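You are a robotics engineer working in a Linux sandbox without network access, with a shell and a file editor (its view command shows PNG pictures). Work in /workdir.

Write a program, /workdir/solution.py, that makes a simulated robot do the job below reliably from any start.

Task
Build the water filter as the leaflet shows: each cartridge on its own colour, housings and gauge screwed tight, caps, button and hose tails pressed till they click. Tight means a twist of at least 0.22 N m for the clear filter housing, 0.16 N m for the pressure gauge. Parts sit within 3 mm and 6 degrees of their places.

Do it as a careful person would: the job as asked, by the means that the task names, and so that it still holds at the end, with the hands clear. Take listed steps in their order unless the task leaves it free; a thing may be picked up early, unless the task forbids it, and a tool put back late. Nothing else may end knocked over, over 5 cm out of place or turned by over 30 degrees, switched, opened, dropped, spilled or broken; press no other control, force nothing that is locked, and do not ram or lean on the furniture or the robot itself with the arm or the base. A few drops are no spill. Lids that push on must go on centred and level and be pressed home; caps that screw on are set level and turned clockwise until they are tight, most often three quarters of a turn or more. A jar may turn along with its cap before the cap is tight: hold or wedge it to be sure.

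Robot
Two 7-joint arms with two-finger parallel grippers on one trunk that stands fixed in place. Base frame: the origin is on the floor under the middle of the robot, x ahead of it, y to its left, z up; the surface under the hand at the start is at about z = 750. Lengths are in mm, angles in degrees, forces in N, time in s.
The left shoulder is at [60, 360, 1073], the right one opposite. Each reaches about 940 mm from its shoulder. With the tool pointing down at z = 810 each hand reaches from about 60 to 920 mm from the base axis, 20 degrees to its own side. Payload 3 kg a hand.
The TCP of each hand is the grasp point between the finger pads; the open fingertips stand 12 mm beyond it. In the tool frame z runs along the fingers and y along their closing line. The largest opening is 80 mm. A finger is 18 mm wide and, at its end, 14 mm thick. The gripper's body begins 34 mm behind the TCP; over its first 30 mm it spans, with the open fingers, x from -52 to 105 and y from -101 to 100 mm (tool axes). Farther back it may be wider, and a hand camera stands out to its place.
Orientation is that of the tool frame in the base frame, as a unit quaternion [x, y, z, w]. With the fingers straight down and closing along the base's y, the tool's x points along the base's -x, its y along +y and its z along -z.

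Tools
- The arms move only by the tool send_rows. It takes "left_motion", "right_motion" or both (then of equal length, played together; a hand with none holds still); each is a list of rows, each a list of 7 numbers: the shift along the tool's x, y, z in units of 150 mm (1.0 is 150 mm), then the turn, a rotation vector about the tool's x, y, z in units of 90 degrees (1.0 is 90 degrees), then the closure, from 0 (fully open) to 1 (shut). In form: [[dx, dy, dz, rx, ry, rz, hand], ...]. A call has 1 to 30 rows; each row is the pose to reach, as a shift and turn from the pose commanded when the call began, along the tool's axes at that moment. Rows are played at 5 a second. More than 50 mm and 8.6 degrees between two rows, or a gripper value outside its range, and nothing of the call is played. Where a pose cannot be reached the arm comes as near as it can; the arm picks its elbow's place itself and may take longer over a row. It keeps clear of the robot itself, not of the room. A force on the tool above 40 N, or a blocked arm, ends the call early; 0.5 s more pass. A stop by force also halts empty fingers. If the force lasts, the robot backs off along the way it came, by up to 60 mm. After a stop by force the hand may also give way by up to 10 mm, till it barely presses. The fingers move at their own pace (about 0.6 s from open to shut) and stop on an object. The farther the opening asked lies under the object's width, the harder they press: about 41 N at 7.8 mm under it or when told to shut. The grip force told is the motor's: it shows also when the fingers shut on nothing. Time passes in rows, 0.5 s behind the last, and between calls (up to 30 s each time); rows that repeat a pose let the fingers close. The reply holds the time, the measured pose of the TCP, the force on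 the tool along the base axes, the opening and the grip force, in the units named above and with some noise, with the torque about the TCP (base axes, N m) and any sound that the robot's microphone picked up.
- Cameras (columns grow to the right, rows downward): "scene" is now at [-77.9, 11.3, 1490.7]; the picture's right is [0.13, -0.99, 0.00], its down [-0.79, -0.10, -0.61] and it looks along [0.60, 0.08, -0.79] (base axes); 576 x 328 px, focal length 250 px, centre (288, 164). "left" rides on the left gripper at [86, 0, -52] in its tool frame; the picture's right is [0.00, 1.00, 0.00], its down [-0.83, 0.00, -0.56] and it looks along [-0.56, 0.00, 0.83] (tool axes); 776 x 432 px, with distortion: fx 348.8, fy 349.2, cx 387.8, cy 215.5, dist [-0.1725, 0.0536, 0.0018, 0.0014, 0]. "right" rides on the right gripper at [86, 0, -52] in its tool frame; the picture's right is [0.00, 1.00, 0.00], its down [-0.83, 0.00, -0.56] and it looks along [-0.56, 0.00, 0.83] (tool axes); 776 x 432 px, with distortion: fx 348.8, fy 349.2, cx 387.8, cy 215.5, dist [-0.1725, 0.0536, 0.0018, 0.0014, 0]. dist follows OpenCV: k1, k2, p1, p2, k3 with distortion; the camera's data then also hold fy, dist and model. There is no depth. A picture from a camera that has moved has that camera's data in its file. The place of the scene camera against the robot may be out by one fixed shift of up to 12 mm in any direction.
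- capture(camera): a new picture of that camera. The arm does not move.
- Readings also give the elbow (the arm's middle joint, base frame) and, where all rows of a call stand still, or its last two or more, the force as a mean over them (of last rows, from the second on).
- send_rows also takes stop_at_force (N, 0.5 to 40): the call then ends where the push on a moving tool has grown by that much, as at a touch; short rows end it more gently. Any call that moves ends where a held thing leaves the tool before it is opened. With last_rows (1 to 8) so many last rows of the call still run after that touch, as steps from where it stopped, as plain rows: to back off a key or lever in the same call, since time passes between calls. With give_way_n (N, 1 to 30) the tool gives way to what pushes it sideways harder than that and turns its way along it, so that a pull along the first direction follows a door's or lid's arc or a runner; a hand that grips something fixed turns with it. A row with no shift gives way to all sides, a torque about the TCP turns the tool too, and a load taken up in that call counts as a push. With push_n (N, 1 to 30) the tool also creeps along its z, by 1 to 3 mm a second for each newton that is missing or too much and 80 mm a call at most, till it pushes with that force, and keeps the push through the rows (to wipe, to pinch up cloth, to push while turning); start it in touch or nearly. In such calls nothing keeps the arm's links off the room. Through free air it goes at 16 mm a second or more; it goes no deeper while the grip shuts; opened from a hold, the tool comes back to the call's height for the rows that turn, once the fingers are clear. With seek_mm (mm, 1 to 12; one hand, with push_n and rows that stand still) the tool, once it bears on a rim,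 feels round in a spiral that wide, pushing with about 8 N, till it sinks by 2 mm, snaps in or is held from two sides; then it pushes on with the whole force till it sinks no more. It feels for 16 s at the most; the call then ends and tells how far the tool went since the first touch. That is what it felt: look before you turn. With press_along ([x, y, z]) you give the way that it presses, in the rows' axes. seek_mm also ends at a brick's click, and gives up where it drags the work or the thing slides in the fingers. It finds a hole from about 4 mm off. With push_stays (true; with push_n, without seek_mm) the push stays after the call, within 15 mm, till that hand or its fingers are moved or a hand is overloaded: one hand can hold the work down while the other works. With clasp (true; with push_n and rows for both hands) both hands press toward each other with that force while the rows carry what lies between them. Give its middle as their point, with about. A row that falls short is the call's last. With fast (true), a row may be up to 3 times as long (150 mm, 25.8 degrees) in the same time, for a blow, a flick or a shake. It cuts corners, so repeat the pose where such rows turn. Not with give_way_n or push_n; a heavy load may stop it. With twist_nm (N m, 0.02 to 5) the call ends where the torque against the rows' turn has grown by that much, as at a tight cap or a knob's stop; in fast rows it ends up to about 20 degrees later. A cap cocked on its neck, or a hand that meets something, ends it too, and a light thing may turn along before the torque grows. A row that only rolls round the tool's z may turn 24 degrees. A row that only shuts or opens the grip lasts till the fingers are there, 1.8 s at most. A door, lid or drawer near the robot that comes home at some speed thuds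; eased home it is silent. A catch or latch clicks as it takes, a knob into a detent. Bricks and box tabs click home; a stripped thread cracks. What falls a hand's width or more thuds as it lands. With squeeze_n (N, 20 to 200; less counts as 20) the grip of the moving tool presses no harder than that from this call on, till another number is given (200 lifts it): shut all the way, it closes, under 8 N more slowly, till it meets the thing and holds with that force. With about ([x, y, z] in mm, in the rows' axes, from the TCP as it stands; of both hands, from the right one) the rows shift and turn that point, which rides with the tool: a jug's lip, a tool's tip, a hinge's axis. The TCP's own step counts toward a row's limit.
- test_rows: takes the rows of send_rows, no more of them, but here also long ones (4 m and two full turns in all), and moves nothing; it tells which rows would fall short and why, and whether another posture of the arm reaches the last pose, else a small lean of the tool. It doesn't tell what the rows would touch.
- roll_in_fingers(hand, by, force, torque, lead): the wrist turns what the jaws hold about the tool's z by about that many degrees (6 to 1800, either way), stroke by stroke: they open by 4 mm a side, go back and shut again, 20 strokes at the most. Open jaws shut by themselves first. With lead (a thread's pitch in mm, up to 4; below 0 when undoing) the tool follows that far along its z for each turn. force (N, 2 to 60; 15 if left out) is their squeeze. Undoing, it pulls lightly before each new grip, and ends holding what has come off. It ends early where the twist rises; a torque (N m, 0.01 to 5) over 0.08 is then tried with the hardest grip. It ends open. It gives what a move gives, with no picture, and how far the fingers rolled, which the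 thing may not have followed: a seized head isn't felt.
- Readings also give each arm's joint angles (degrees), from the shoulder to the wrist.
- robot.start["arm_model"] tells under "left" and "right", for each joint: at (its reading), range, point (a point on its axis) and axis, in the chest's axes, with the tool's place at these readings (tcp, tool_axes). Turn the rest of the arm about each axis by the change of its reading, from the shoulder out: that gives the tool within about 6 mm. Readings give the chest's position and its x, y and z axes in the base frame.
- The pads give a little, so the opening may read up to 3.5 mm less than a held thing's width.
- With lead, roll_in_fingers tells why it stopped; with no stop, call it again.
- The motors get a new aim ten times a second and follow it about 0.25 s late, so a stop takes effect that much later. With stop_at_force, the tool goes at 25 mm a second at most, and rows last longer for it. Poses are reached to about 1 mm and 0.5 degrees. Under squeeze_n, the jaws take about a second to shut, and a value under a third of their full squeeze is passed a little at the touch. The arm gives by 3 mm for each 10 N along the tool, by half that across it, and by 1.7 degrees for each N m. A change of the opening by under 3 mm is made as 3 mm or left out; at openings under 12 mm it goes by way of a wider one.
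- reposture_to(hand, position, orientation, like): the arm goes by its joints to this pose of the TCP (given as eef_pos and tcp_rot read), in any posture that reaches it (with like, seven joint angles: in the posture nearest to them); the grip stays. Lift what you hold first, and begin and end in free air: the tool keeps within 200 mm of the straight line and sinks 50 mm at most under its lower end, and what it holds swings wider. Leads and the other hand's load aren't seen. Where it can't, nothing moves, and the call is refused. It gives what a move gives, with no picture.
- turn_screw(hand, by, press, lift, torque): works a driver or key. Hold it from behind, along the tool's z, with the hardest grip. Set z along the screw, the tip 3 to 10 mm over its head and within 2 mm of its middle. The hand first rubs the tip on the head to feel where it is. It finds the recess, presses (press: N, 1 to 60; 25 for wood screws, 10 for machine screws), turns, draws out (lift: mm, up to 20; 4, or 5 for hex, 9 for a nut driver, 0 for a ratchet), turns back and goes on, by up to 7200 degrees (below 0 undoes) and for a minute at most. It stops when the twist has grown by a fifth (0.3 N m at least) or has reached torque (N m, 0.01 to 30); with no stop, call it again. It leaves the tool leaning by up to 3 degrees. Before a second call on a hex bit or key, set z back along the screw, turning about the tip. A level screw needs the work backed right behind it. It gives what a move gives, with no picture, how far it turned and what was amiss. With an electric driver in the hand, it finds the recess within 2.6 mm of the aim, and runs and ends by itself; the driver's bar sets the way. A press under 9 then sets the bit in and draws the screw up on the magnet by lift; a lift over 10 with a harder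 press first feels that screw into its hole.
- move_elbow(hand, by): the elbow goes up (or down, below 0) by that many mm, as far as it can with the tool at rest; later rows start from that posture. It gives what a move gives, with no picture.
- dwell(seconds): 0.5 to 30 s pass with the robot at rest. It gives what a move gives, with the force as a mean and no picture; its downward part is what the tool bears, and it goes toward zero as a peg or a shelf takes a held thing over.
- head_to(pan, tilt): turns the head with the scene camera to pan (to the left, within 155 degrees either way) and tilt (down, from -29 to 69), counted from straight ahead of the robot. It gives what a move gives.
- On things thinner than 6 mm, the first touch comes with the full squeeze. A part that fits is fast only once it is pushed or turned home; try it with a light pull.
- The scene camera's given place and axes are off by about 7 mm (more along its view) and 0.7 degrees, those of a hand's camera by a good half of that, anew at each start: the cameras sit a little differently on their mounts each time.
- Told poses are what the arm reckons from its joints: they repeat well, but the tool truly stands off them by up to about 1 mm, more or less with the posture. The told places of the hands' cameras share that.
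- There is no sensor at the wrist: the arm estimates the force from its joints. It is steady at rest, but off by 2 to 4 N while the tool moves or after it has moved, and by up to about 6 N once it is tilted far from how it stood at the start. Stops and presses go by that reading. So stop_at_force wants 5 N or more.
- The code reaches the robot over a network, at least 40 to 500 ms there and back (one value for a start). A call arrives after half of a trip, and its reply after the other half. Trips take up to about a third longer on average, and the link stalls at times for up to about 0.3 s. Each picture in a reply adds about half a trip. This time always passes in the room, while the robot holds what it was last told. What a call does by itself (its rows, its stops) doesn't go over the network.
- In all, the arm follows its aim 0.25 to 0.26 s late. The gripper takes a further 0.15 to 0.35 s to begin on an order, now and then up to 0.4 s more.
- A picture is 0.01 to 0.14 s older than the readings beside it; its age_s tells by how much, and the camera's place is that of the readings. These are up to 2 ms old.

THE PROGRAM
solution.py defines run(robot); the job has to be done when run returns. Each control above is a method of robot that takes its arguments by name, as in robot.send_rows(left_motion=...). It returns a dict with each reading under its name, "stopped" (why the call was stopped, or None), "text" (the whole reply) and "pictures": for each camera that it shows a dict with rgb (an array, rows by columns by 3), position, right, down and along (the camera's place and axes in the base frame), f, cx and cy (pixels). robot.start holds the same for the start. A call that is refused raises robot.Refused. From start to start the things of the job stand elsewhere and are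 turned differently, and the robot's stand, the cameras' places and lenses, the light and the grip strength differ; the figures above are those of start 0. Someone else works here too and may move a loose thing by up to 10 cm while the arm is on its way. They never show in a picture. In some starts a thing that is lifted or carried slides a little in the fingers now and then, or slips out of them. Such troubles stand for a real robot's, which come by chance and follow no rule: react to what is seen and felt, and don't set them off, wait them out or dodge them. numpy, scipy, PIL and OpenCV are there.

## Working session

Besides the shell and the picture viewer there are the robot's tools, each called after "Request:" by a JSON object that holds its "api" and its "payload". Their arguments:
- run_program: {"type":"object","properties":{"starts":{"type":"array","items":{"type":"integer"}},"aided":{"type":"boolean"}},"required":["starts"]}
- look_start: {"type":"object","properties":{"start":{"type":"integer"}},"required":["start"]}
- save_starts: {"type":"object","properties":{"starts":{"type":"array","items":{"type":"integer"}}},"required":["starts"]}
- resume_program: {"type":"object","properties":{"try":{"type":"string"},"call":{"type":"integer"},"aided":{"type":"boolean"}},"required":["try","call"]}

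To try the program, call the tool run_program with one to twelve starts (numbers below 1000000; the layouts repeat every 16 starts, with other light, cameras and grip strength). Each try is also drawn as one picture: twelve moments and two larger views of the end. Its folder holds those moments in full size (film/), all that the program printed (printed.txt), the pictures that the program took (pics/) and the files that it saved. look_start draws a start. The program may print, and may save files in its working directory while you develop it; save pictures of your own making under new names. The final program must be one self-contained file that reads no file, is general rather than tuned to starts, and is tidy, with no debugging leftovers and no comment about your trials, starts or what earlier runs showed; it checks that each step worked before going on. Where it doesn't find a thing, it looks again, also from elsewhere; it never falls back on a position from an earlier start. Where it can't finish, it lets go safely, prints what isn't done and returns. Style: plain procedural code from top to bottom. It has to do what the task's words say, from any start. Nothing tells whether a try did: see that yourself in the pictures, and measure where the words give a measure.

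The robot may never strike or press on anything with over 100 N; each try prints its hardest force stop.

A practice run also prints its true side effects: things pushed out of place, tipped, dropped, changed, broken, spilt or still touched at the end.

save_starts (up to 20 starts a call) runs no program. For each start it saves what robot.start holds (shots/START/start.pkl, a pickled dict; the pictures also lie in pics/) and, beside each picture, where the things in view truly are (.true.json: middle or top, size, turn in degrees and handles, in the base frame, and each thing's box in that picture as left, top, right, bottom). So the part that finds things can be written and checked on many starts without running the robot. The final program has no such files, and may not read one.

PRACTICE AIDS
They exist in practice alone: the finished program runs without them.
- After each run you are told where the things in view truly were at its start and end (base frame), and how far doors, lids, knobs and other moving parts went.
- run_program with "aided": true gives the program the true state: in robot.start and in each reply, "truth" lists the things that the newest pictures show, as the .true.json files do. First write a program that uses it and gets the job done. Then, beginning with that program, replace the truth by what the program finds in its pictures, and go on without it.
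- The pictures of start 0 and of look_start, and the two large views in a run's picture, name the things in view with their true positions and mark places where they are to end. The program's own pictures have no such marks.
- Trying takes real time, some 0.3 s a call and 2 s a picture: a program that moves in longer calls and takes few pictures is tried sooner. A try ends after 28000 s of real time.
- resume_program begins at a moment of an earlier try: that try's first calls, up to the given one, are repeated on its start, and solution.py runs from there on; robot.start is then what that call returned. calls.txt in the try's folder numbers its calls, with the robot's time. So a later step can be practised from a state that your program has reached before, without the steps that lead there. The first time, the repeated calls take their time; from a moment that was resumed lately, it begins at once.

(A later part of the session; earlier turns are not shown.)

```bash
cd /workdir; cat src/a_head.py src/b_kin.py src/c_move.py src/dev.py
```

```text
import cv2
import numpy as np
from scipy.spatial import cKDTree
from scipy.spatial.transform import Rotation

HANDS = ("left", "right")
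OTHER = {"left": "right", "right": "left"}
SIDE = {"left": 1.0, "right": -1.0}
UP = np.array([0.0, 0.0, 1.0])
DOWN = np.diag([-1.0, 1.0, -1.0])           # fingers down, camera towards the robot

S = {}                                      # the robot, its last readings and all that is known of the bench


class Trouble(Exception):
    """A step did not go as planned."""


# ---------------------------------------------------------------- geometry

def unit(v):
    v = np.asarray(v, float)
    return v / np.maximum(np.linalg.norm(v, axis=-1, keepdims=True), 1e-9)


def turn(axis, degrees):
    return Rotation.from_rotvec(unit(axis) * np.radians(degrees)).as_matrix()


def rotvec(matrix):
    return Rotation.from_matrix(matrix).as_rotvec(degrees=True)


def from_rotvec(degrees):
    return Rotation.from_rotvec(np.array(degrees, float), degrees=True).as_matrix()


def angle_of(matrix):
    return np.linalg.norm(rotvec(matrix), axis=-1)


def angle_between(a, b):
    return float(np.degrees(np.arccos(np.clip(unit(a) @ unit(b), -1, 1))))


def heading(degrees):
    a = np.radians(degrees)
    return np.stack([np.cos(a), np.sin(a), np.zeros_like(a)], -1)


def frame(z, x):
    """The axes with this z, and with x as near to the given one as can be."""
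    z = unit(z)
    y = unit(np.cross(z, x))
    return np.stack([np.cross(y, z), y, z], -1)


def tool_down(yaw, lean=0.0):
    """The tool pointing down, turned by yaw; lean tips the camera's view towards straight down."""
    return turn(UP, yaw) @ turn([0, 1, 0], lean) @ DOWN


def swing(a, b):
    """The shortest turn that takes direction a to direction b."""
    axis = np.cross(a, b)
    return turn(axis, angle_between(a, b)) if np.linalg.norm(axis) > 1e-7 else np.eye(3)


# ---------------------------------------------------------------- arm kinematics

def forward(hand, q):
    """For joint angles (n, 7): the TCPs, the tool axes, and a point on each joint and its axis."""
    model = S["arms"][hand]
    q = np.radians(np.atleast_2d(q) - model["at"])
    rot, shift = np.tile(np.eye(3), (len(q), 1, 1)), np.tile(S["chest"], (len(q), 1))
    points, axes = [], []
    for j in range(7):
        point, axis = model["point"][j], model["axis"][j]
        points.append(rot @ point + shift)
        axes.append(rot @ axis)
        k = np.array([[0, -axis[2], axis[1]], [axis[2], 0, -axis[0]], [-axis[1], axis[0], 0]])
        rot = rot @ (np.eye(3) + np.sin(q[:, j, None, None]) * k + (1 - np.cos(q[:, j, None, None])) * (k @ k))
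        shift = points[-1] - rot @ point
    return rot @ model["tcp"] + shift, rot @ model["tool_axes"].T, np.stack(points, 1), np.stack(axes, 1)


def inverse(hand, p, rot, q, rounds=32):
    """Joint angles for the poses (n), starting at q, and how awkward each posture is (infinite: out of reach)."""
    low, high = S["arms"][hand]["range"].T
    p, rot = np.reshape(p, (-1, 3)), np.reshape(rot, (-1, 3, 3))
    q = np.array(np.broadcast_to(q, (len(p), 7)), float)
    for step in range(rounds + 1):
        tcp, tool, points, axes = forward(hand, q)
        miss = np.hstack([(p - tcp) / 300, Rotation.from_matrix(rot @ tool.transpose(0, 2, 1)).as_rotvec()])
        if step == rounds:
            break
        jac = np.concatenate([np.cross(axes, tcp[:, None] - points) / 300, axes], 2)
        solver = jac @ np.linalg.inv(jac.transpose(0, 2, 1) @ jac + 4e-4 * np.eye(6))
        drift = np.zeros_like(q)
        if step < rounds - 6:
            drift = 0.25 * (np.exp((low - q) / 18) - np.exp((q - high) / 18))
            drift[:, 2] -= 0.12 * np.radians(q[:, 2])
        miss = miss - np.einsum("nji,nj->ni", jac, drift)
        change = np.degrees(drift + np.einsum("nji,ni->nj", solver, miss))
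        change /= np.maximum(1, np.abs(change).max(1, keepdims=True) / 15)
        q = np.clip(q + change, low + 1, high - 1)
    room = np.minimum(q - low, high - q)
    room[:, 3] = np.minimum(room[:, 3], q[:, 3] - 32)
    awkward = ((np.maximum(30 - room, 0) / 8) ** 2).sum(1) + (q[:, 2] / 15) ** 2
    return q, np.where((np.linalg.norm(miss, axis=1) < 0.004) & (room.min(1) > 4), awkward, np.inf)


def postures(hand, p, rot):
    """The easiest elbow-up posture for each pose, and how awkward it is."""
    p, rot = np.reshape(p, (-1, 3)), np.reshape(rot, (-1, 3, 3))
    low, high = S["arms"][hand]["range"][6]
    bearing = np.degrees(np.arctan2(p[:, 1] - 360 * SIDE[hand], p[:, 0] - 60))
    seed = np.tile([0.0, 5, 0, 120, 0, 60, 0], (len(p), 1))
    seed[:, 0] = -SIDE[hand] * bearing
    _, tool, _, _ = forward(hand, seed)
    rest = Rotation.from_matrix(tool.transpose(0, 2, 1) @ rot).as_quat()
    roll = SIDE[hand] * -np.degrees(2 * np.arctan2(rest[:, 2], rest[:, 3]))
    seed[:, 6] = np.clip((roll - (low + high) / 2 + 180) % 360 - 180 + (low + high) / 2, low + 5, high - 5)
    return inverse(hand, p, rot, seed)


# ---------------------------------------------------------------- moving

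def call(name, **arguments):
    try:
        reply = getattr(S["robot"], name)(**arguments)
    except S["robot"].Refused as refusal:
        raise Trouble(f"{name} was refused: {refusal}")
    if "left_eef_pos" in reply:
        S["reading"] = reply
    heard = " ".join(text for text in reply["text"].splitlines() if text.startswith("heard"))
    S["clicked"] |= "snap" in heard or "click" in heard
    trace_call(name, arguments, reply)  #DEV
    return reply


def reading(hand, what):
    return np.array(S["reading"][f"{hand}_{what}"], float)


def tool_pose(hand):
    return reading(hand, "eef_pos"), Rotation.from_quat(reading(hand, "tcp_rot")).as_matrix()


def aimed_pose(hand):
    """The pose that rows count from: between the last one asked for and the measured one."""
    p, rot = tool_pose(hand)
    aim = S["aim"].get(hand)
    if aim is None or np.linalg.norm(aim[0] - p) > 3 or angle_of(aim[1] @ rot.T) > 1.5:
        return p, rot
    return p + 0.6 * (aim[0] - p), from_rotvec(0.6 * rotvec(aim[1] @ rot.T)) @ rot


def arrived(hand, p, rot):
    here = tool_pose(hand)
    return np.linalg.norm(here[0] - p) < 4 and angle_of(here[1] @ rot.T) < 3


def send_rows(hand, steps, **options):
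    """Play steps of a shift (mm) and a turn (degrees) along the tool's axes, and an opening (mm)."""
    rows = [[*(float(v) / 150 for v in shift), *(float(v) / 90 for v in spin), float(np.clip(1 - gap / 80, 0, 1))]
            for shift, spin, gap in steps]
    S["aim"][hand], S["gap"][hand], S["busy"] = None, steps[-1][2], hand
    reply = call("send_rows", **{hand + "_motion": rows}, **options)
    if held(hand) and S["gap"][hand] == 0 and reading(hand, "opening") < held(hand)["width"] - 3:
        held(hand)["width"] = reading(hand, "opening")
        raise Trouble(f"the {held(hand)['kind']} has slipped")
    return reply


def send(hand, poses, **options):
    """Play these poses (base frame). Tells whether the call was stopped."""
    for first in range(0, len(poses), 30):
        (p0, rot0), some = aimed_pose(hand), poses[first:first + 30]
        if send_rows(hand, [(rot0.T @ (p - p0), rotvec(rot0.T @ rot), S["gap"][hand]) for p, rot in some], **options)["stopped"]:
            return True
        S["aim"][hand] = None if "push_n" in options else some[-1]
        if first + 30 < len(poses) and not arrived(hand, *some[-1]):
            return True
    return False


def line(start, end, step=40.0):
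    """Poses along the straight way from start to end."""
    (p0, rot0), (p1, rot1) = start, end
    w = rotvec(rot1 @ rot0.T)
    n = int(max(np.linalg.norm(p1 - p0) / step, np.linalg.norm(w) / 7)) + 1
    return [(p0 + (p1 - p0) * i / n, from_rotvec(w * i / n) @ rot0) for i in range(1, n + 1)]


def move(hand, p, rot, step=30.0):
    """Go straight to a pose through free air."""
    if send(hand, line(aimed_pose(hand), (p, rot), step) + [(p, rot)]):
        raise Trouble(f"the {hand} hand was stopped on its way")


def feel_to(hand, p, rot, step=5.0):
    """Come into line with a pose and go to it along the fingers, ending at a touch. Tells how far short it fell."""
    for _ in range(2):
        start = aimed_pose(hand)
        far = (p - start[0]) @ rot[:, 2]
        above, near = (p - rot[:, 2] * far, rot), (p - rot[:, 2] * min(far, 4), rot)
        stopped = send(hand, line(start, above, 5) + line(above, near, step) + line(near, (p, rot), 1.5), stop_at_force=7)
        short = float((p - tool_pose(hand)[0]) @ rot[:, 2])
        if not stopped or short < 1.5 or reading(hand, "force") @ rot[:, 2] < -5:
            break
    return short


def pull_free(hand, poses):
    """Play poses that lead away from the work, and come back if something heavy hangs on the hand."""
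    start, before = aimed_pose(hand), reading(hand, "force")[2]
    if send(hand, poses, stop_at_force=7) and reading(hand, "force")[2] > min(before, 0) - 5:
        send(hand, line(aimed_pose(hand), poses[-1], 5))
    if reading(hand, "force")[2] < min(before, 0) - 5:
        send(hand, line(aimed_pose(hand), start, 3))
        return False
    return True


def back_off(hand, far):
    p, rot = aimed_pose(hand)
    move(hand, p - rot[:, 2] * far, rot, step=20)


def grip(hand, gap, squeeze=200):
    """Open or shut the fingers, and tell the opening."""
    S["gap"][hand] = gap
    for _ in range(2):
        if not send(hand, [aimed_pose(hand)], squeeze_n=squeeze):
            break
    return float(reading(hand, "opening"))


def go_by_joints(hand, p, rot):
    quaternion, like = Rotation.from_matrix(rot).as_quat(), postures(hand, p, rot)[0][0]
    S["aim"][hand], S["busy"] = None, hand
    if call("reposture_to", hand=hand, position=p.tolist(), orientation=quaternion.tolist(), like=like.tolist())["stopped"]:
        raise Trouble(f"the {hand} arm was stopped on its way")


def begin(robot):
    start = robot.start
    S.update(robot=robot, reading=start, aim={}, gap={hand: 80.0 for hand in HANDS}, busy=HANDS[0], clicked=False, spot=None,
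             failed=[], lost=set(), step=None, fix={}, mount={}, gain={}, things=[], leaflet=[], fixtures=[], shelf=740.0, chest=np.array(start["chest position"], float),
             arms={hand: {k: np.array(v) for k, v in start["arm_model"][hand].items()} for hand in HANDS})
    for hand in HANDS:
        S["arms"][hand]["axis"] = unit(S["arms"][hand]["axis"])
        picture, (p, rot) = start["pictures"][hand], tool_pose(hand)
        S["mount"][hand] = (rot.T @ (np.array(picture["position"]) - p),
                            rot.T @ np.array([picture[k] for k in ("right", "down", "along")]).T)

# ---- development helpers (not in the final file)
import time, pickle, os, traceback
DEV = dict(n=0, log=None, pics=[], t0=time.time(), truth=[], cpu=0)
def say(*a):
    if DEV["log"] is None: DEV["log"] = open("log.txt", "w")
    print(*[np.round(x, 1).tolist() if isinstance(x, np.ndarray) else round(float(x), 2) if isinstance(x, float) else x for x in a], file=DEV["log"], flush=True)
def trace_call(name, arguments, r):
    DEV["n"] += 1
    if name == "capture":
        h = arguments["camera"]; DEV["truth"] = r.get("truth") or []
        pic = dict(r["pictures"][h]); pic["rgb"] = cv2.imencode(".png", pic["rgb"], [cv2.IMWRITE_PNG_COMPRESSION, 1])[1]
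        os.makedirs("cap", exist_ok=True)
        pickle.dump(dict(n=DEV["n"], cam=h, pic=pic, truth=r.get("truth"), r={k: v for k, v in S["reading"].items() if k not in ("pictures", "text", "truth", "arm_model")},
                         S={k: S.get(k) for k in ("things", "base", "fix", "gain", "mount", "leaflet", "fixtures", "gap", "arms", "chest", "step", "lost", "failed")}), open(f"cap/{DEV['n']}.pkl", "wb"))
        say(f"#{DEV['n']} capture {h}"); return
    extra = [l for l in r["text"].split("\n") if not l.startswith(("left_", "right_", "clock", "chest", "head", "right joints", "left joints", "stops so far", "stopped in row"))]
    hs = [h for h in HANDS if arguments.get("hand") == h or h + "_motion" in arguments]
    opt = {k: v for k, v in arguments.items() if k not in ("left_motion", "right_motion", "hand", "position", "orientation", "like")}
    s = f"#{DEV['n']} {name[:3]} t={r.get('clock')} rt={time.time()-DEV['t0']:.0f} " + " ".join(f"{k[:5]}={v}" for k, v in opt.items())
    for h in hs:
        if h + "_eef_pos" in r: s += f" {h[0].upper()}{len(arguments.get(h+'_motion',''))} {r[h+'_eef_pos']} F{r[h+'_force']} T{r[h+'_ft_torque'][2]} o{r[h+'_opening']} q3={r[h+'_joint angles'][2]:.0f} q7={r[h+'_joint angles'][6]:.0f}"
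    say(s.replace(", ", " "), "STOP " + r["stopped"].replace("the commanded pose", "cp").replace("the force on the tool", "F").replace(" (the readings are from after the stop)", "").replace("stopped in ", "")[:110] if r["stopped"] else "", *extra)
TRUE_NAMES = {"base": "filter base", "ring": "sealing ring", "white": "white sed", "black": "black carbon", "orange": "orange resin", "tail": "hose tail", "button": "button", "gauge": "gauge", "cap": "end cap", "housing": "housing"}
def true_error(thing):
    c = [t for t in DEV["truth"] if TRUE_NAMES.get(thing["kind"], "?") in t["name"]]
    if not c: return ""
    m = thing["p"] + thing["rot"][:, 2] * {"base": 33, "gauge": 14.5, "cap": 7, "button": 8.5}.get(thing["kind"], height_of(thing["kind"]) / 2)
    t = min(c, key=lambda t: np.linalg.norm(m - t["centre"]))
    return f"ERR{(m - t['centre']).round(1).tolist()} tilt {tilt_of(thing):.0f}/{t.get('tilt')}".replace(", ", " ")
def note_fit(thing, before, tries):
    say("  fit", thing["kind"], thing["on"] or "", f"{thing['score']:.2f}/{thing['evidence']:.0f}", "moved", thing["p"] - before[0], f"{angle_between(thing['rot'][:,2], before[1][:,2]):.1f}d",
        *([f"{t['evidence']:.0f}" for t in tries] if len(tries) > 1 else []), true_error(thing))
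def note_stock():
    say("STOCK", "; ".join(f"{t['kind']}{middle(t).round().astype(int).tolist()}t{tilt_of(t):.0f}s{t.get('score',0):.2f}".replace(", ", " ") for t in S["things"] if not t["on"] and t["kind"] != "pin"),
        "MISSING", {k: n - len(things_of(k)) for k, n in WANTED.items() if n != len(things_of(k))})
def note_height(part):
    say("  height", part["kind"], foot_height(part), "aside", part["p"] - seat_line()[0] - seat_line()[1] * foot_height(part), "clicked", S["clicked"])
def note_plan(plan):
    kind, place = S["step"]
    say(f"PLAN #{DEV['n']} t={S['reading']['clock']} {kind}>{place}:", plan["hand"], plan["use"], plan["part"]["kind"], middle(plan["part"]).round(), f"tilt {tilt_of(plan['part']):.0f} cost {plan['cost']:.0f}", "mount" if plan["mount"] else "STAGE")
def note_trouble(error):
    say(f"TROUBLE #{DEV['n']}", error)
_run = run
ONLY = {}
HANG = (194, 199)
_let_go = let_go
def let_go(hand):
    if DEV.get("hang") and held(hand)["kind"] == "ring" and S["step"][0] == "ring" and seat_taken():
        DEV["hang"] += 1; p, rot = aimed_pose(hand)
        move(hand, p + UP * 2.5, rot); move(hand, p + UP * 2.5 + rot @ heading(DEV["hang"] * 100.0) * (3.0 + DEV["hang"] % 3), rot); say("HANG")
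    _let_go(hand)
def run(robot):
    cv2.setNumThreads(1)
    pickle.dump({k: v for k, v in robot.start.items() if k not in ("text", "pictures")}, open("start.pkl", "wb"))
    k = int(os.getcwd().split("start")[-1].split("_")[0]) if "start" in os.getcwd() else -1
    DEV["hang"] = int(k in HANG)
    if k in ONLY: STEPS[:] = [s for s in STEPS if any(s[0] == w or (w == "cart" and s[0] in COLOURS) for w in ONLY[k].split())]
    try: _run(robot)
    except Exception: say("CRASH", traceback.format_exc()); print("CRASH")
    if "room" in S: pickle.dump({k: S[k] for k in ("room", "floor")}, open("maps.pkl", "wb"))
    say("END", S["reading"]["clock"], "cpu", time.process_time())
```

```bash
cd /workdir; cat src/e_model.py src/f_fit.py
```

```text
# ---------------------------------------------------------------- the things' shapes

TABLE_Z, MAT_Z, PUCK_Z = 750.0, 757.0, 769.3
# Round parts, from the socket up, as tubes: colour, inner radius, outer radius, from, to.
SHAPES = {
    "button": [("yellow", 0, 9.65, 0.4, 16.5), ("hole", 0, 3.8, 0, 0.4)],
    "tail": [("brass", 0, 8.55, 0.2, 16.2), ("brass", 0, 4.8, 16.2, 31.4), ("brass", 0, 4.3, 31.4, 35.8),
             ("hole", 0, 4.0, 0, 0.2), ("hole", 0, 2.4, 35.8, 36)],
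    "gauge": [("steel", 0, 18.55, 12.3, 27.2), ("steel", 0, 16.6, 27.2, 28.8), ("white", 0, 16.4, 28.8, 29), ("brass", 0, 10.5, 0, 12.3)],
    "ring": [("red", 23.1, 27.45, 0.7, 4.4)],
    "cap": [("green", 0, 12.55, 0.2, 13.3), ("hole", 0, 5, 0, 0.2)],
    "housing": [("pale", 0, 18.3, 135.7, 151.7), ("pale", 23, 27.9, 0.7, 13.4), ("clear", 0, 27, 13.4, 135.7)],
    "pin": [("wood", 0, 4.3, 0, 8)],
}
COLOURS = ("white", "black", "orange")
for colour in COLOURS:
    collar, socket = ("white", "steel") if colour == "white" else ("steel", "hole")
    SHAPES[colour] = [(colour, 0, 16, 7, 92), (colour, 0, 16.45, 92, 98.8), ("steel", 0, 5, 98.8, 105.8),
                      (collar, 0, 16.1, 0.4, 7), (socket, 0, 5.8, 0, 0.4)]
# The base in its own axes: half length, half width, corner radius and height of the slab, and what stands on it.
HALF_X, HALF_Y, CORNER, SLAB = 134.4, 65.3, 20.0, 30.0
BOSSES = {"white": (-85.0, 21.0), "black": (0.0, 21.0), "orange": (85.0, 21.0)}
PEGS = {"in": (-107.0, -43.0), "gauge": (-42.5, -43.0), "button": (42.5, -43.0), "out": (107.0, -43.0)}
BOSS_TOP, SPIGOT_TOP, PEG_TOP = 46.0, 66.0, 40.0


def new_thing(kind, p, rot):
    """A thing: p is the middle of its foot or socket, and the last column of rot is its axis."""
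    return dict(kind=kind, p=np.array(p, float), rot=np.array(rot, float), on=None)


def things_of(kind):
    return [thing for thing in S["things"] if thing["kind"] == kind]


def held(hand):
    return next((thing for thing in S["things"] if thing["on"] == hand), None)


def forget(thing):
    S["things"] = [other for other in S["things"] if other is not thing]
    S["lost"].add(thing["kind"])


def carrier_pose(carrier):
    return tool_pose(carrier) if carrier in HANDS else (S["base"]["p"], S["base"]["rot"])


def attach(thing, carrier):
    """From now on the thing goes along with a hand or with the base."""
    p, rot = carrier_pose(carrier)
    thing.update(on=carrier, local=(rot.T @ (thing["p"] - p), rot.T @ thing["rot"]))


def follow():
    """Bring the places of held and mounted things up to date."""
    for thing in S["things"]:
        if thing["on"]:
            p, rot = carrier_pose(thing["on"])
            thing["p"], thing["rot"] = p + rot @ thing["local"][0], rot @ thing["local"][1]


def tilt_of(thing):
    return angle_between(thing["rot"][:, 2], UP)


def bearing_of(thing):
    return float(np.degrees(np.arctan2(thing["rot"][1, 2], thing["rot"][0, 2])))


def height_of(kind):
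    return max(tube[-1] for tube in own_tubes(kind))


def radius_of(kind):
    return max(tube[4] for tube in own_tubes(kind))


def middle(thing):
    return thing["p"] + thing["rot"][:, 2] * height_of(thing["kind"]) / 2


def own_tubes(kind):
    """Colour, x, y, inner radius, outer radius, from, to."""
    if kind != "base":
        return [(c, 0, 0, *sizes) for c, *sizes in SHAPES[kind]]
    tubes = [("blue", x * (HALF_X - CORNER), y * (HALF_Y - CORNER), 0, CORNER, 2.2, SLAB - 1) for x in (-1, 1) for y in (-1, 1)]
    for colour, (x, y) in BOSSES.items():
        tubes += [("white", x, y, 0, 21.7, SLAB + 1, BOSS_TOP - 0.6), (colour, x, y, 0, 18.3, BOSS_TOP - 0.6, BOSS_TOP),
                  (colour, x, y, 0, 5.7, BOSS_TOP, SPIGOT_TOP - 0.6)]
    return tubes + [({"gauge": "brass", "button": "white"}.get(name, "steel"), x, y, 0, 3.3, SLAB, PEG_TOP - 0.6)
                    for name, (x, y) in PEGS.items()]


def lowest(thing):
    axis = thing["rot"][:, 2]
    return thing["p"][2] + min(min(z0 * axis[2], z1 * axis[2]) - outer * np.hypot(*axis[:2])
                               for _, _, _, _, outer, z0, z1 in own_tubes(thing["kind"]))


def finger_boxes(gap):
    """Lower and upper corners in the tool's axes."""
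    half = gap / 2
    boxes = [((-9, half, -6), (9, half + 14.5, 12)), ((-10, half + 8, -14), (10, half + 21, -5)),
             ((-11, half + 11, -34), (11, half + 27, -14))]
    return boxes + [((a[0], -b[1], a[2]), (b[0], -a[1], b[2])) for a, b in boxes]


def solids(things, clear_too=False):
    """The tubes (colour, foot, axis, radii, length) and boxes (colour, place, axes, corners) of these things."""
    tubes, boxes = [], []
    for thing in things:
        p, rot = thing["p"], thing["rot"]
        tubes += [(c, p + rot @ (x, y, z0), rot[:, 2], inner, outer, z1 - z0)
                  for c, x, y, inner, outer, z0, z1 in own_tubes(thing["kind"]) if clear_too or c != "clear"]
        if thing["kind"] == "base":
            boxes += [("blue", p, rot, (-x, -y, 2.2), (x, y, SLAB - 1)) for x, y in ((HALF_X, HALF_Y - CORNER), (HALF_X - CORNER, HALF_Y))]
    return tubes, boxes


def cast(eye, targets, tubes, boxes):
    """For rays from the eye through the targets: the number of the first solid met (-1: none) and how far it is."""
    d, far = unit(targets - eye), [np.full((len(targets), 1), 1e6)]
    with np.errstate(invalid="ignore", divide="ignore"):
        if tubes:
            foot, axis, inner, outer, length = (np.array(column) for column in list(zip(*tubes))[1:])
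            o = eye - foot
            oz, dz = (o * axis).sum(1), d @ axis.T
            a, b, c = 1 - dz * dz + 1e-14, d @ o.T - oz * dz, (o * o).sum(1) - oz * oz
            root, hole = np.sqrt(b * b - a * (c - outer ** 2)), np.sqrt(b * b - a * (c - inner ** 2))
            enter = np.maximum((-b - root) / a, np.minimum(-oz / dz, (length - oz) / dz))
            leave = np.minimum((-b + root) / a, np.maximum(-oz / dz, (length - oz) / dz))
            enter = np.where((enter > (-b - hole) / a) & (enter < (-b + hole) / a), (-b + hole) / a, enter)
            far.append(np.where((enter < leave) & (enter > 0), enter, np.inf))
        if boxes:
            p, rot, low, high = (np.array(column, float) for column in list(zip(*boxes))[1:])
            o, e = np.einsum("bi,bij->jb", eye - p, rot)[:, None], d @ rot.transpose(2, 1, 0)
            one, two = (low.T[:, None] - o) / e, (high.T[:, None] - o) / e
            enter, leave = np.minimum(one, two).max(0), np.maximum(one, two).min(0)
            far.append(np.where((enter < leave) & (enter > 0), enter, np.inf))
    far = np.hstack(far)
    return far.argmin(1) - 1, far.min(1)


# ---------------------------------------------------------------- fitting shapes to pictures

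# Bounds of log(red / green), log(green / blue) and log(brightness), with the mat as the measure of the light.
TINTS = {
    "blue": (-1.3, -0.2, -1.1, -0.28, -1.5, 1.2), "green": (-1.5, -0.25, 0.2, 1.5, -1.5, 1.2),
    "red": (0.7, 2.0, -0.2, 0.45, -1.5, 1.2), "orange": (0.38, 0.9, 0.45, 1.8, -1.2, 1.2),
    "yellow": (0.0, 0.37, 0.58, 2.6, -1.0, 1.2), "brass": (0.0, 0.47, 0.58, 2.4, -1.3, 1.2),
    "white": (-0.06, 0.18, -0.12, 0.22, -0.05, 1.5), "black": (-0.1, 0.25, -0.2, 0.25, -3.0, -0.55),
    "steel": (-0.15, 0.2, -0.15, 0.3, -0.7, 1.2), "mat": (-0.22, 0.0, -0.2, 0.08, -0.9, 0.45),
    "clear": (-0.32, -0.15, -0.22, 0.0, -0.6, 0.5), "olive": (-0.14, 0.03, 0.03, 0.2, -0.5, 0.5),
    "pale": (-0.13, 0.18, -0.13, 0.22, 0.05, 1.5), "wood": (0.1, 0.6, 0.15, 0.7, -1.0, 1.0), "hole": (-2, 2, -2, 3, -3.0, -0.6),
}
SOFTNESS = np.array([0.1, 0.12, 0.3])


def tints_at(view, px):
    rgb = sample(view["smooth"], px) * S["gain"].get(view["hand"], 1.0) + 6
    return np.log(np.stack([rgb[..., 0] / rgb[..., 1], rgb[..., 1] / rgb[..., 2], rgb.mean(-1) / 96], -1))


def likeness(tints, bounds):
    bounds = np.asarray(bounds)
    return np.clip((np.minimum(tints - bounds[..., ::2], bounds[..., 1::2] - tints) / SOFTNESS).min(-1) + 0.5, 0, 1)


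def balance(views, spot):
    """Set each camera's gains so that the mat round this spot gets its usual colour."""
    points = spot + np.stack(np.meshgrid(np.arange(-120, 60, 6), np.arange(-300, 330, 6), 0), -1).reshape(-1, 3)
    for hand in {view["hand"] for view in views}:
        rgb = np.concatenate([sample(view["smooth"], project(view, points))[in_picture(view, project(view, points))]
                              for view in views if view["hand"] == hand]) + 1
        grey = np.abs(np.log(rgb[:, 0] / rgb[:, 2]) + 0.2) < 0.35
        S["gain"][hand] = np.array([80, 90, 100]) / np.median(rgb[grey] if grey.any() else rgb, 0)


def screens(view, things):
    """The solids that may hide something from this camera: the things and its own fingers."""
    tubes, boxes = solids(things)
    return tubes, boxes + [("finger", view["tcp"], view["tool_axes"], np.subtract(low, 1.0), np.add(high, 1.0))
                           for low, high in finger_boxes(view["gap"])]


def edge_points(eye, tubes, boxes):
    """Points on the rims and sides of solids, with the edge's direction and the solid's number."""
    points, along, owner = [], [], []
    for n, (_, foot, axis, inner, outer, length) in enumerate(tubes):
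        toward, side, _ = frame(axis, eye - foot + 1e-3).T
        for radius in (inner, outer)[inner == 0:]:
            angle = np.linspace(0, 2 * np.pi, int(10 + radius), endpoint=False)[:, None] + 0.1
            for z in (0, length)[length < 1:]:
                points.append(foot + axis * z + radius * (toward * np.cos(angle) + side * np.sin(angle)))
                along.append(side * np.cos(angle) - toward * np.sin(angle))
        steps, lean = np.arange(2, length - 1, 2.5 + length / 25)[:, None], min(outer / abs((eye - foot) @ toward), 1)
        for sign in (-1, 1):
            points.append(foot + axis * steps + outer * (toward * lean + side * sign * np.sqrt(1 - lean ** 2)))
            along.append(axis + 0 * steps)
        owner += [n] * (sum(map(len, points)) - len(owner))
    for n, (_, p, rot, low, high) in enumerate(boxes):
        k = int(high[0] == HALF_X)
        steps = np.arange(low[k] + 4, high[k], 9.0)[:, None]
        for across in (low[1 - k], high[1 - k]):
            for z in (low[2], high[2]):
                points.append(p + rot[:, k] * steps + rot[:, 1 - k] * across + rot[:, 2] * z)
                along.append(rot[:, k] + 0 * steps)
        owner += [n - len(boxes)] * (sum(map(len, points)) - len(owner))
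    return np.concatenate(points), np.concatenate(along), np.array(owner)


def outline(view, thing, hiding):
    """The thing's edges that this camera sees: points, outward normals, colours, and which of them are mere shading."""
    tubes, boxes = solids([thing])
    points, along, owner = edge_points(view["eye"], tubes, boxes)
    keep = in_picture(view, project(view, points), 6)
    points, along, owner = points[keep], along[keep], owner[keep]
    tubes, boxes = tubes + hiding[0], hiding[1] + boxes
    owner = owner % (len(tubes) + len(boxes))
    colours = np.array([solid[0] for solid in tubes + boxes] + ["none"])
    far, normal = np.linalg.norm(points - view["eye"], axis=1), unit(np.cross(along, points - view["eye"]))
    aside = normal * (far / view["focal"][0])[:, None]
    met, depth = cast(view["eye"], np.concatenate([points + k * aside for k in (-0.4, 0.4, -2.5, 2.5)]), tubes, boxes)
    met, depth = met.reshape(4, -1), depth.reshape(4, -1)
    flip = met[0] != owner
    met, normal = np.where(flip, met[[1, 0, 3, 2]], met), np.where(flip[:, None], -normal, normal)
    seen, hidden = colours[met], far - np.where(flip, depth[[1, 0]], depth[:2])
    crease = (met == owner).all(0) & (hidden < 1.5).all(0) & (thing["kind"] not in ("base", "ring"))
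    keep = (met[0] == owner) & (seen[0] != seen[1]) & (hidden[1] < 3) & (seen[2] == seen[0]) & (seen[3] != "finger") | crease
    return points[keep], normal[keep], seen[0][keep], (crease | (seen[0] == "steel"))[keep]


def measure(view, points, normal, colours, shading, reach):
    """For each edge point: how far out (mm) the picture has the edge, px per mm there, and how well it shows (0 to 1)."""
    px = project(view, points)
    out = project(view, points + normal) - px
    scale, steps = np.linalg.norm(out, axis=1), np.arange(-reach - 2, reach + 2.1, 0.5)
    line_px = px[:, None] + (out / scale[:, None])[:, None] * steps[:, None]
    like = likeness(tints_at(view, line_px), np.array([TINTS[c] for c in colours])[:, None])
    rgb = sample(view["smooth"], line_px)
    slope = np.linalg.norm(rgb[:, 5:-3] - rgb[:, 3:-5], axis=-1)
    contrast = np.linalg.norm(rgb[:, 6:-2] - rgb[:, 2:-6], axis=-1) / (np.linalg.norm(rgb[:, 4:-4], axis=-1) + 20)
    beyond = np.where(shading[:, None], np.where(colours[:, None] == "steel", 0.7, like[:, 8:]), 1.15 - like[:, 8:])
    worth = np.minimum(contrast, 0.25) * 4 * (0.15 + like[:, :-8]) * beyond / 1.32
    steps, rows = steps[4:-4], np.arange(len(px))
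    best = (worth * np.exp(-0.5 * (steps / reach) ** 2) * (slope + 1) ** 0.3).argmax(1)
    best = np.where(np.abs(steps - steps[best, None]) < 1.1, slope, 0).argmax(1)
    return peak_centre(slope, steps, best) / scale, scale, worth[rows, best]


def others(thing, view):
    """The solids in front of which or behind which the thing may lie in this view."""
    span = lambda one: np.degrees((height_of(one["kind"]) / 2 + (125 if one["kind"] == "base" else 30))
                                  / np.linalg.norm(middle(one) - view["eye"]))
    return screens(view, [other for other in S["things"] if other is not thing and span(other) + span(thing)
                          > angle_between(middle(other) - view["eye"], middle(thing) - view["eye"])])


def displace(thing, pivot, shift, rot):
    thing["p"], thing["rot"] = pivot + shift + rot @ (thing["p"] - pivot), rot @ thing["rot"]


def fit(thing, views, spread, axes=np.eye(3), reaches=(8, 5, 3, 2, 2)):
    """Move the thing so that its edges lie on the pictures' edges. The spread (mm and degrees, in these axes) tells
    how far it may be from where it is thought to be. Notes the share of its outline that was found, and the evidence."""
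    hiding, whole = [others(thing, view) for view in views], np.zeros(6)
    both = np.kron(np.eye(2), axes)
    prior = both @ np.diag(np.array(spread, float) ** -2) @ both.T
    thing.update(score=0.0, evidence=0.0)
    for reach in reaches:
        pivot, rows = middle(thing), [np.zeros((0, 9))]
        for view, screen in zip(views, hiding):
            points, normal, colours, shading = outline(view, thing, screen)
            if len(points):
                out, scale, worth = measure(view, points, normal, colours, shading, reach)
                jac = np.hstack([normal, np.radians(np.cross(points - pivot, normal))])
                rows.append(np.column_stack([jac * scale[:, None], out * scale, worth, shading]))
        rows, step = np.concatenate(rows), np.zeros(6)
        jac, miss, worth, clear = rows[:, :6], rows[:, 6], rows[:, 7], rows[:, 8] == 0
        if clear.sum() < 6:
            return thing
        for width in (1.0, 0.6, 0.4, 0.3):
            weight = worth / (1 + ((miss - jac @ step) / (width * reach)) ** 2) ** 2
            step = np.linalg.solve(jac.T @ (jac * weight[:, None]) + prior, jac.T @ (weight * miss) - prior @ whole)
        displace(thing, pivot, step[:3], from_rotvec(step[3:]))
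        whole += step
    found = worth * np.exp(-0.5 * (miss - jac @ step) ** 2)
    thing.update(score=float(found[clear].sum() / (clear.sum() + 4)), evidence=float((found - np.where(clear, 0.3, 0.12)).sum()))
    return thing
```

```bash
cd /workdir; cat src/g_find.py src/h_clear.py
```

```text
# ---------------------------------------------------------------- finding things

CELL = 3.0
LEVELS = np.array([761.0, 771.0, 783.0, 840.0, 897.0])
# The ways a thing can rest: the tilt of its axis and the number of headings to try.
RESTS = {"base": [(0, 72)], "ring": [(0, 1)], "pin": [(0, 1)], "cap": [(0, 1), (90, 6)], "button": [(0, 1), (90, 6)],
         "tail": [(100, 18), (0, 1)], "gauge": [(0, 1), (57, 12), (90, 12), (180, 1)], "housing": [(90, 60), (0, 1)],
         **{colour: [(0, 1), (90, 36)] for colour in COLOURS}}


def cells(low, high):
    """A grid over the bench between two corners."""
    return np.stack(np.meshgrid(np.arange(low[0], high[0], CELL), np.arange(low[1], high[1], CELL), indexing="ij"), -1)


def at_level(xy, z):
    return np.concatenate([xy, np.full(np.shape(xy)[:-1] + (1,), z)], -1)


def covered(view, level):
    """Where the picture shows the fingers or a known thing, the base's slab aside if it is under this level."""
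    mask = np.zeros(view["rgb"].shape[:2], np.uint8)
    tubes, boxes = ([solid for solid in some if solid[0] != "blue" or level < MAT_Z + SLAB] for some in screens(view, S["things"]))
    shapes = [p + np.stack(np.meshgrid(*np.linspace(low, high, 5).T), -1).reshape(-1, 3) @ rot.T
              for _, p, rot, low, high in boxes]
    for _, foot, axis, _, outer, length in tubes:
        rim = foot + outer * heading(np.arange(0, 360, 30)) @ frame(axis, [0.6, 0.7, 0.1]).T
        shapes.append(np.concatenate([rim, rim + axis * length]))
    for points in shapes:
        px = project(view, points)
        if in_picture(view, px, -60).any():
            cv2.fillConvexPoly(mask, cv2.convexHull(px[in_picture(view, px, -200)].astype(np.int32)), 1)
    return mask


def votes(views, xy, colour, level):
    """For each cell, how well the pictures agree that this colour is there at this height."""
    total, count = np.zeros((2,) + xy.shape[:2], np.float32)
    for view in views:
        px = project(view, at_level(xy, level))
        seen = in_picture(view, px) & (sample(covered(view, level), px) == 0)
        tints = tints_at(view, px[seen])
        total[seen] += likeness(tints, TINTS[colour]) + (likeness(tints, TINTS["olive"]) if colour == "clear" else 0)
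        count[seen] += 1
    return total / np.maximum(count, min(len(views), 2))


def resting(kind, xy, tilt, bearing, floor=MAT_Z):
    thing = new_thing(kind, np.zeros(3), turn(UP, bearing) @ turn([0, 1, 0], tilt))
    thing["p"] += np.r_[xy - middle(thing)[:2], floor + 7 * (kind == "ring") - lowest(thing)]
    return thing


def stencils(thing):
    """The thing's colours as seen from above, each with its level, as kernels: above 0 inside, below 0 round about."""
    lying_housing = thing["kind"] == "housing" and thing["rot"][2, 2] < 0.5
    tubes, boxes = solids([thing], lying_housing)
    half = int((165 if boxes else height_of(thing["kind"]) / 2 + 40) / CELL) * CELL
    grid = cells((-half, -half), (half + 1, half + 1))
    met, far = cast(np.array([0.1, 0.1, 2e4]), at_level(grid, MAT_Z).reshape(-1, 3), tubes, boxes)
    met, top = met.reshape(len(grid), -1), 2e4 - far.reshape(len(grid), -1)
    colours = np.array([solid[0] for solid in tubes + boxes] + ["none"])[met]
    for colour in set(colours.ravel()) - {"none", "steel", "hole"}:
        inside = (colours == colour).astype(np.uint8)
        grown = [cv2.dilate(inside, cv2.getStructuringElement(cv2.MORPH_ELLIPSE, (k, k))) for k in (3, 9)]
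        band, z = grown[1] - grown[0], np.median(top[inside > 0]) - (22 if lying_housing else 7)
        if inside.sum() > 4:
            yield colour, LEVELS[np.abs(LEVELS - z).argmin()], inside / inside.sum() - band / band.sum()


def guesses(views, xy, kind, floor):
    """Spot by spot, the likeliest first: the poses from which to fit a thing of this kind."""
    maps, poses, scores = {}, [], []
    for tilt, number in RESTS[kind]:
        kernels = list(stencils(resting(kind, np.zeros(2), tilt, 0)))
        maps.update({(colour, level): votes(views, xy, colour, level + floor - MAT_Z)
                     for colour, level, _ in kernels if (colour, level) not in maps})
        for bearing in np.arange(number) * 360 / number:
            size = len(kernels[0][2])
            spin = cv2.getRotationMatrix2D((size // 2, size // 2), bearing, 1)
            shares = [cv2.filter2D(maps[colour, level], -1, cv2.warpAffine(kernel, spin, (size, size)))
                      for colour, level, kernel in kernels]
            scores.append((np.mean(shares, 0) + np.min(shares, 0)) / 2)
            poses.append((tilt, bearing))
    scores = np.array(scores)
    best = scores.max(0)
    for _, p, rot, low, high in S["leaflet"]:
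        local = (at_level(xy, MAT_Z) - p) @ rot
        best[(local[..., 2] < high[2] + 15) & (local[..., 1] > low[1] + 20) & (local[..., 1] < high[1] - 20)] = -1
    while best.max() > 0.06:
        apart = np.linalg.norm(xy - xy.reshape(-1, 2)[best.argmax()], axis=-1)
        local, spots, starts = scores[:, apart < 10], xy[apart < 10], []
        for tilt, number in RESTS[kind]:
            own = [k for k, pose in enumerate(poses) if pose[0] == tilt]
            first, ways = int(local[own].max(1).argmax()), 2 if number > 12 else 6
            starts += [resting(kind, spots[local[k].argmax()], *poses[k], floor)
                       for k in {own[(first + number * i // ways) % number] for i in range(ways)} if local[k].max() > 0.4 * local.max()]
        yield starts
        best[apart < 18] = -1


def best_views(thing, views):
    """The nearest pictures that have the thing in them."""
    seen = [view for view in views if in_picture(view, project(view, middle(thing)), 12)
            and np.linalg.norm(view["eye"] - middle(thing)) < 650]
    return sorted(seen, key=lambda view: np.linalg.norm(view["eye"] - middle(thing)))[:4]


def inside(thing, point):
    local = (point - middle(thing)) @ thing["rot"]
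    if thing["kind"] == "base":
        return abs(local[0]) < HALF_X and abs(local[1]) < HALF_Y and local[2] < 0
    return np.hypot(*local[:2]) < radius_of(thing["kind"]) and abs(local[2]) < height_of(thing["kind"]) / 2 + 2


def over_base(point):
    return (np.abs((point - S["base"]["p"]) @ S["base"]["rot"])[:2] < (HALF_X + 10, HALF_Y + 10)).all()


def plausible(thing, floor):
    """Whether a thing could rest like this: not in the air, not in the bench, and not inside another."""
    if floor > MAT_Z:
        if not (over_base(middle(thing)) and TABLE_Z < lowest(thing) < floor + 20):
            return False
    elif not TABLE_Z - 5 < lowest(thing) < MAT_Z + (16 if thing["kind"] == "ring" else 6):
        return False
    return not any(inside(other, middle(thing)) or inside(thing, middle(other)) for other in S["things"] if other["kind"] != "pin")


def find(views, xy, kind, wanted, floor=MAT_Z):
    """Note up to so many more things of this kind that these pictures show over this grid, the clearest first."""
    spread, tried, taken = (10, 10, 3, 1, 1, 5) if kind == "base" else (8, 8, 5, 15, 15, 15), [], []
    fitted = lambda starts: [fit(thing, best_views(thing, views), spread, reaches=(9, 7, 5, 3, 2))
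                             for thing in starts if len(best_views(thing, views)) > 1]
    for _, starts in zip(range(3 * wanted + 5), guesses(views, xy, kind, floor) if wanted > 0 else ()):
        tried += fitted(starts)
    near_misses = sorted((thing for thing in tried if 0.12 < thing["score"] < 0.42), key=lambda thing: -thing["score"])
    for thing in near_misses[:wanted + 1]:
        tried += fitted([new_thing(kind, thing["p"] + 10 * way, thing["rot"]) for way in heading(bearing_of(thing) + np.arange(0, 360, 90))])
    S["tried"] = tried  #DEV
    for thing in sorted(tried, key=lambda thing: -thing["evidence"]):
        if len(taken) < wanted and thing["evidence"] > 3 and thing["score"] > 0.33 and plausible(thing, floor):
            taken.append(thing)
            S["things"].append(thing)
    return taken


def find_leaflet(points):
    """The leaflet on its stand, as the leaning plane on which most of the raised features lie."""
    points, best, dice = points[points[:, 2] > 815], [], np.random.default_rng(0)
    for _ in range(300 * (len(points) > 30)):
        a, b, c = dice.choice(points, 3)
        normal = unit(np.cross(b - a, c - a))
        on = points[np.abs((points - a) @ normal) < 4]
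        best = on if len(on) > len(best) and 0.3 < abs(normal[2]) < 0.7 else best
    if len(best) > 25:
        centre = best.mean(0)
        normal = np.linalg.svd(best - centre, full_matrices=False)[2][2]
        axes = frame(normal * np.sign(normal[2]), UP)
        left, right = np.percentile((best - centre) @ axes[:, 1], [2, 98])
        foot, across = (TABLE_Z - centre[2]) / axes[2, 0], (left + right) / 2
        S["leaflet"] = [("leaflet", centre, axes, [foot, across - 250, -5], [foot + 310, across + 250, 8])]


# ---------------------------------------------------------------- keeping clear

# The hand's body, the box on its back, the camera and the wrist: lower and upper corners in the tool's axes.
HAND_BOXES = [((-24, -102, -60), (24, 102, -34)), ((-32, -102, -100), (32, 102, -60)), ((-52, -14, -82), (-28, 14, -42)),
              ((20, -16, -98), (110, 16, -48)), ((-52, -52, -240), (52, 52, -100))]
FAR = 30.0          # gaps wider than this are all alike
BLOCKED = 100.0     # the cost of a pose for each loose thing that has to be moved out of its way
SHELF_Z = 1380.0    # the underside of the shelf over the back of the bench


def filled(low, high, step):
    """Points all through a box."""
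    sides = [np.linspace(a, b, int(np.ceil((b - a) / step)) + 1) for a, b in zip(low, high)]
    return np.stack(np.meshgrid(*sides), -1).reshape(-1, 3)


def skin(thing):
    """Points on the thing's outside."""
    tubes, boxes = solids([thing], True)
    points = [p + filled((*low[:2], high[2]), high, 12) @ rot.T for _, p, rot, low, high in boxes]
    for _, foot, axis, _, outer, length in tubes:
        rim = outer * heading(np.linspace(0, 360, int(8 + outer / 2), endpoint=False)) @ frame(axis, [0.6, 0.7, 0.1]).T
        points += [foot + axis * z + rim for z in np.linspace(0, length, int(length / 12) + 2)] + [foot + axis * length + rim / 2]
    return np.concatenate(points)


def obstacles(ignore=()):
    """Points on all that stands about, each lot with its thing if that is a loose part, else with None."""
    follow()
    lots = [(thing if thing["on"] is None and thing["kind"] in END_GRIP else None, skin(thing))
            for thing in S["things"] if not any(thing is other for other in ignore)]
    lots += [(None, p + filled((*low[:2], high[2]), high, 14) @ rot.T) for _, p, rot, low, high in S["leaflet"]]
    return lots + [(None, points) for points in S["fixtures"]]


def load_boxes(hand):
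    """A box round what the hand holds, in the tool's axes."""
    if not held(hand):
        return []
    points = skin(new_thing(held(hand)["kind"], *held(hand)["local"]))
    return [(points.min(0), points.max(0))]


def moving_boxes(hand):
    return HAND_BOXES + finger_boxes(max(S["gap"][hand], reading(hand, "opening"))) + load_boxes(hand)


def gaps(points, boxes, p, rot):
    """For each pose of the tool, the gap between its boxes and the points."""
    low, high = np.array(boxes, float).transpose(1, 0, 2)
    points = points[((points > p.min(0) - 300) & (points < p.max(0) + 300)).all(1)]
    local = (points - p[:, None]) @ rot
    pose, point = np.nonzero(((local > low.min(0) - FAR) & (local < high.max(0) + FAR)).all(-1))
    near, gap = local[pose, point][:, None], np.full(len(p), FAR)
    np.minimum.at(gap, pose, np.linalg.norm(np.maximum(np.maximum(low - near, near - high), 0), axis=-1).min(1))
    return gap


def underside(boxes, rot):
    """For each attitude of the tool, the height of its boxes' lowest corner over the TCP."""
    return (np.array(boxes, float) * rot[:, None, None, 2]).min(2).sum(-1).min(-1)


def meets_shelf(p, rot):
    """For each pose of the tool, whether the wrist would come too near the shelf."""
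    wrist = p - 235 * rot[:, :, 2]
    return (wrist[:, 0] + 80 > S["shelf"]) & (wrist[:, 2] + 80 > SHELF_Z)


def rate(hand, p, rot, boxes, lots, approach=60.0):
    """The cost of each pose, reached along the fingers (infinite if it can't be), and the loose thing in its way."""
    q, awkward = postures(hand, np.concatenate([p, p - approach * rot[:, :, 2]]), np.concatenate([rot, rot]))
    wrist, cost = forward(hand, q[:len(p)])[2][:, 5], awkward.reshape(2, -1).max(0)
    cost[(p[:, 2] + underside(HAND_BOXES, rot) < MAT_Z + 4) | (wrist[:, 2] < MAT_Z + 80) | meets_shelf(p - approach * rot[:, :, 2], rot)] = np.inf
    swept, blocker = [(np.subtract(low, (0, 0, approach)), high) for low, high in boxes + HAND_BOXES], [None] * len(p)
    for thing, points in lots:
        gap = np.minimum(gaps(points, swept, p, rot), np.linalg.norm(points[::3] - wrist[:, None], axis=2).min(1) - 75)
        cost += np.where(gap < 3, BLOCKED if thing else np.inf, (np.maximum(20 - gap, 0) / 5) ** 2)
        blocker = [thing if close else before for close, before in zip(gap < 3, blocker)]
    return cost, blocker


def way_across(hand, p, rot, limit):
    """Poses from the hand's own to this one: straight, but for keeping x under the limit, and turning as the joints would."""
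    (p0, rot0), ends = aimed_pose(hand), (reading(hand, "joint angles"), postures(hand, p, rot)[0][0])
    places, attitudes, _, _ = forward(hand, np.linspace(*ends, 21))
    if np.linalg.norm(places[-1] - p) > 5 or angle_of(attitudes[-1] @ rot.T) > 1.5:
        raise Trouble(f"the {hand} hand does not reach {p.round()}")
    corners = np.array([p0, p0, p, p], float)
    corners[1:3, 0] = np.minimum(corners[1:3, 0], limit)
    lengths = np.r_[0, np.linalg.norm(np.diff(corners, axis=0), axis=1).cumsum()]
    spin = 20 * angle_of(attitudes[1:] @ attitudes[:-1].transpose(0, 2, 1)).max()
    count = int(max(lengths[-1] / (25 if held(hand) else 40), spin / 7)) + 2
    attitudes = forward(hand, np.linspace(*ends, count))[1]
    attitudes[0], attitudes[-1] = rot0, rot
    return np.stack([np.interp(np.linspace(0, lengths[-1], count), lengths, side) for side in corners.T], 1), attitudes


def clear_way(hand, p, rot, limit):
    """The way across, raised over all things. Loads go low, unless a part that is not found may stand anywhere."""
    (places, attitudes), boxes = way_across(hand, p, rot, limit), moving_boxes(hand)
    points = np.concatenate([np.zeros((1, 3))] + [points for _, points in obstacles([held(hand)])])
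    high = np.linalg.norm((places[-1] - places[0])[:2]) > 60 and (not held(hand) or missing())
    needed = np.maximum(places[:, 2], MAT_Z + (175 if high else 20) - underside(boxes, attitudes))
    count = np.arange(len(places))
    ramp = 20 * np.maximum(np.abs(count - count[:, None]) - 2, 0)
    while True:
        places[:, 2] = (needed - ramp).max(1)
        close = gaps(points, boxes, places, attitudes) < 18
        if not close.any():
            return places, attitudes
        needed[close] = places[close, 2] + 15


def go_across(hand, p, rot):
    """Go up as far as is needed, across, in front of the shelf if need be, and down. Tells whether the hand got there."""
    start, ways = aimed_pose(hand), []
    for limit in (np.inf, 650, 550, 450):
        ways.append(clear_way(hand, p, rot, limit))
        if not meets_shelf(*ways[-1]).any():
            break
    across, step = list(zip(*min(ways, key=lambda way: meets_shelf(*way).sum()))), 25 if held(hand) else 40
    poses = [start] + line(start, across[0], step) + across + across[-1:] + line(across[-1], (p, rot), step) + [(p, rot)]
    if send(hand, poses[1:]) and any(word in (S["reading"]["stopped"] or "") for word in ("blocked", "force")):
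        reached = np.argmin([np.linalg.norm(place - tool_pose(hand)[0]) for place, _ in poses])
        send(hand, line(aimed_pose(hand), poses[max(reached - 2, 0)], 15))
        raise Trouble(f"the {hand} arm met something on its way")
    return arrived(hand, p, rot)


def travel(hand, p, rot):
    """Go to a pose. An arm that falls short takes a new posture high over the front of the bench and goes on from there."""
    if not go_across(hand, p, rot):
        (x, y, z), attitude = aimed_pose(hand)
        high = 995 - underside(moving_boxes(hand), np.array([attitude, rot])).min()
        for corner in ((x, y, max(z, 1040)), (min(x, 480), y, max(z, 1040)), (min(x, 480), y, max(z, high))):
            send(hand, line(aimed_pose(hand), (np.array(corner), attitude), 25))
        go_by_joints(hand, np.array([min(p[0], 480), p[1], high]), rot)
        if not go_across(hand, p, rot):
            raise Trouble(f"the {hand} hand does not get to {p.round()}")


def park(hand):
    """Take the hand out of the way of the other arm, and give its own arm an easy posture."""
    p = np.array([300, 520 * SIDE[hand], 1120])
    if not arrived(hand, p, DOWN):
        travel(hand, p, DOWN)
        if np.abs(reading(hand, "joint angles") - postures(hand, p, DOWN)[0][0]).max() > 15:
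            go_by_joints(hand, p, DOWN)
```

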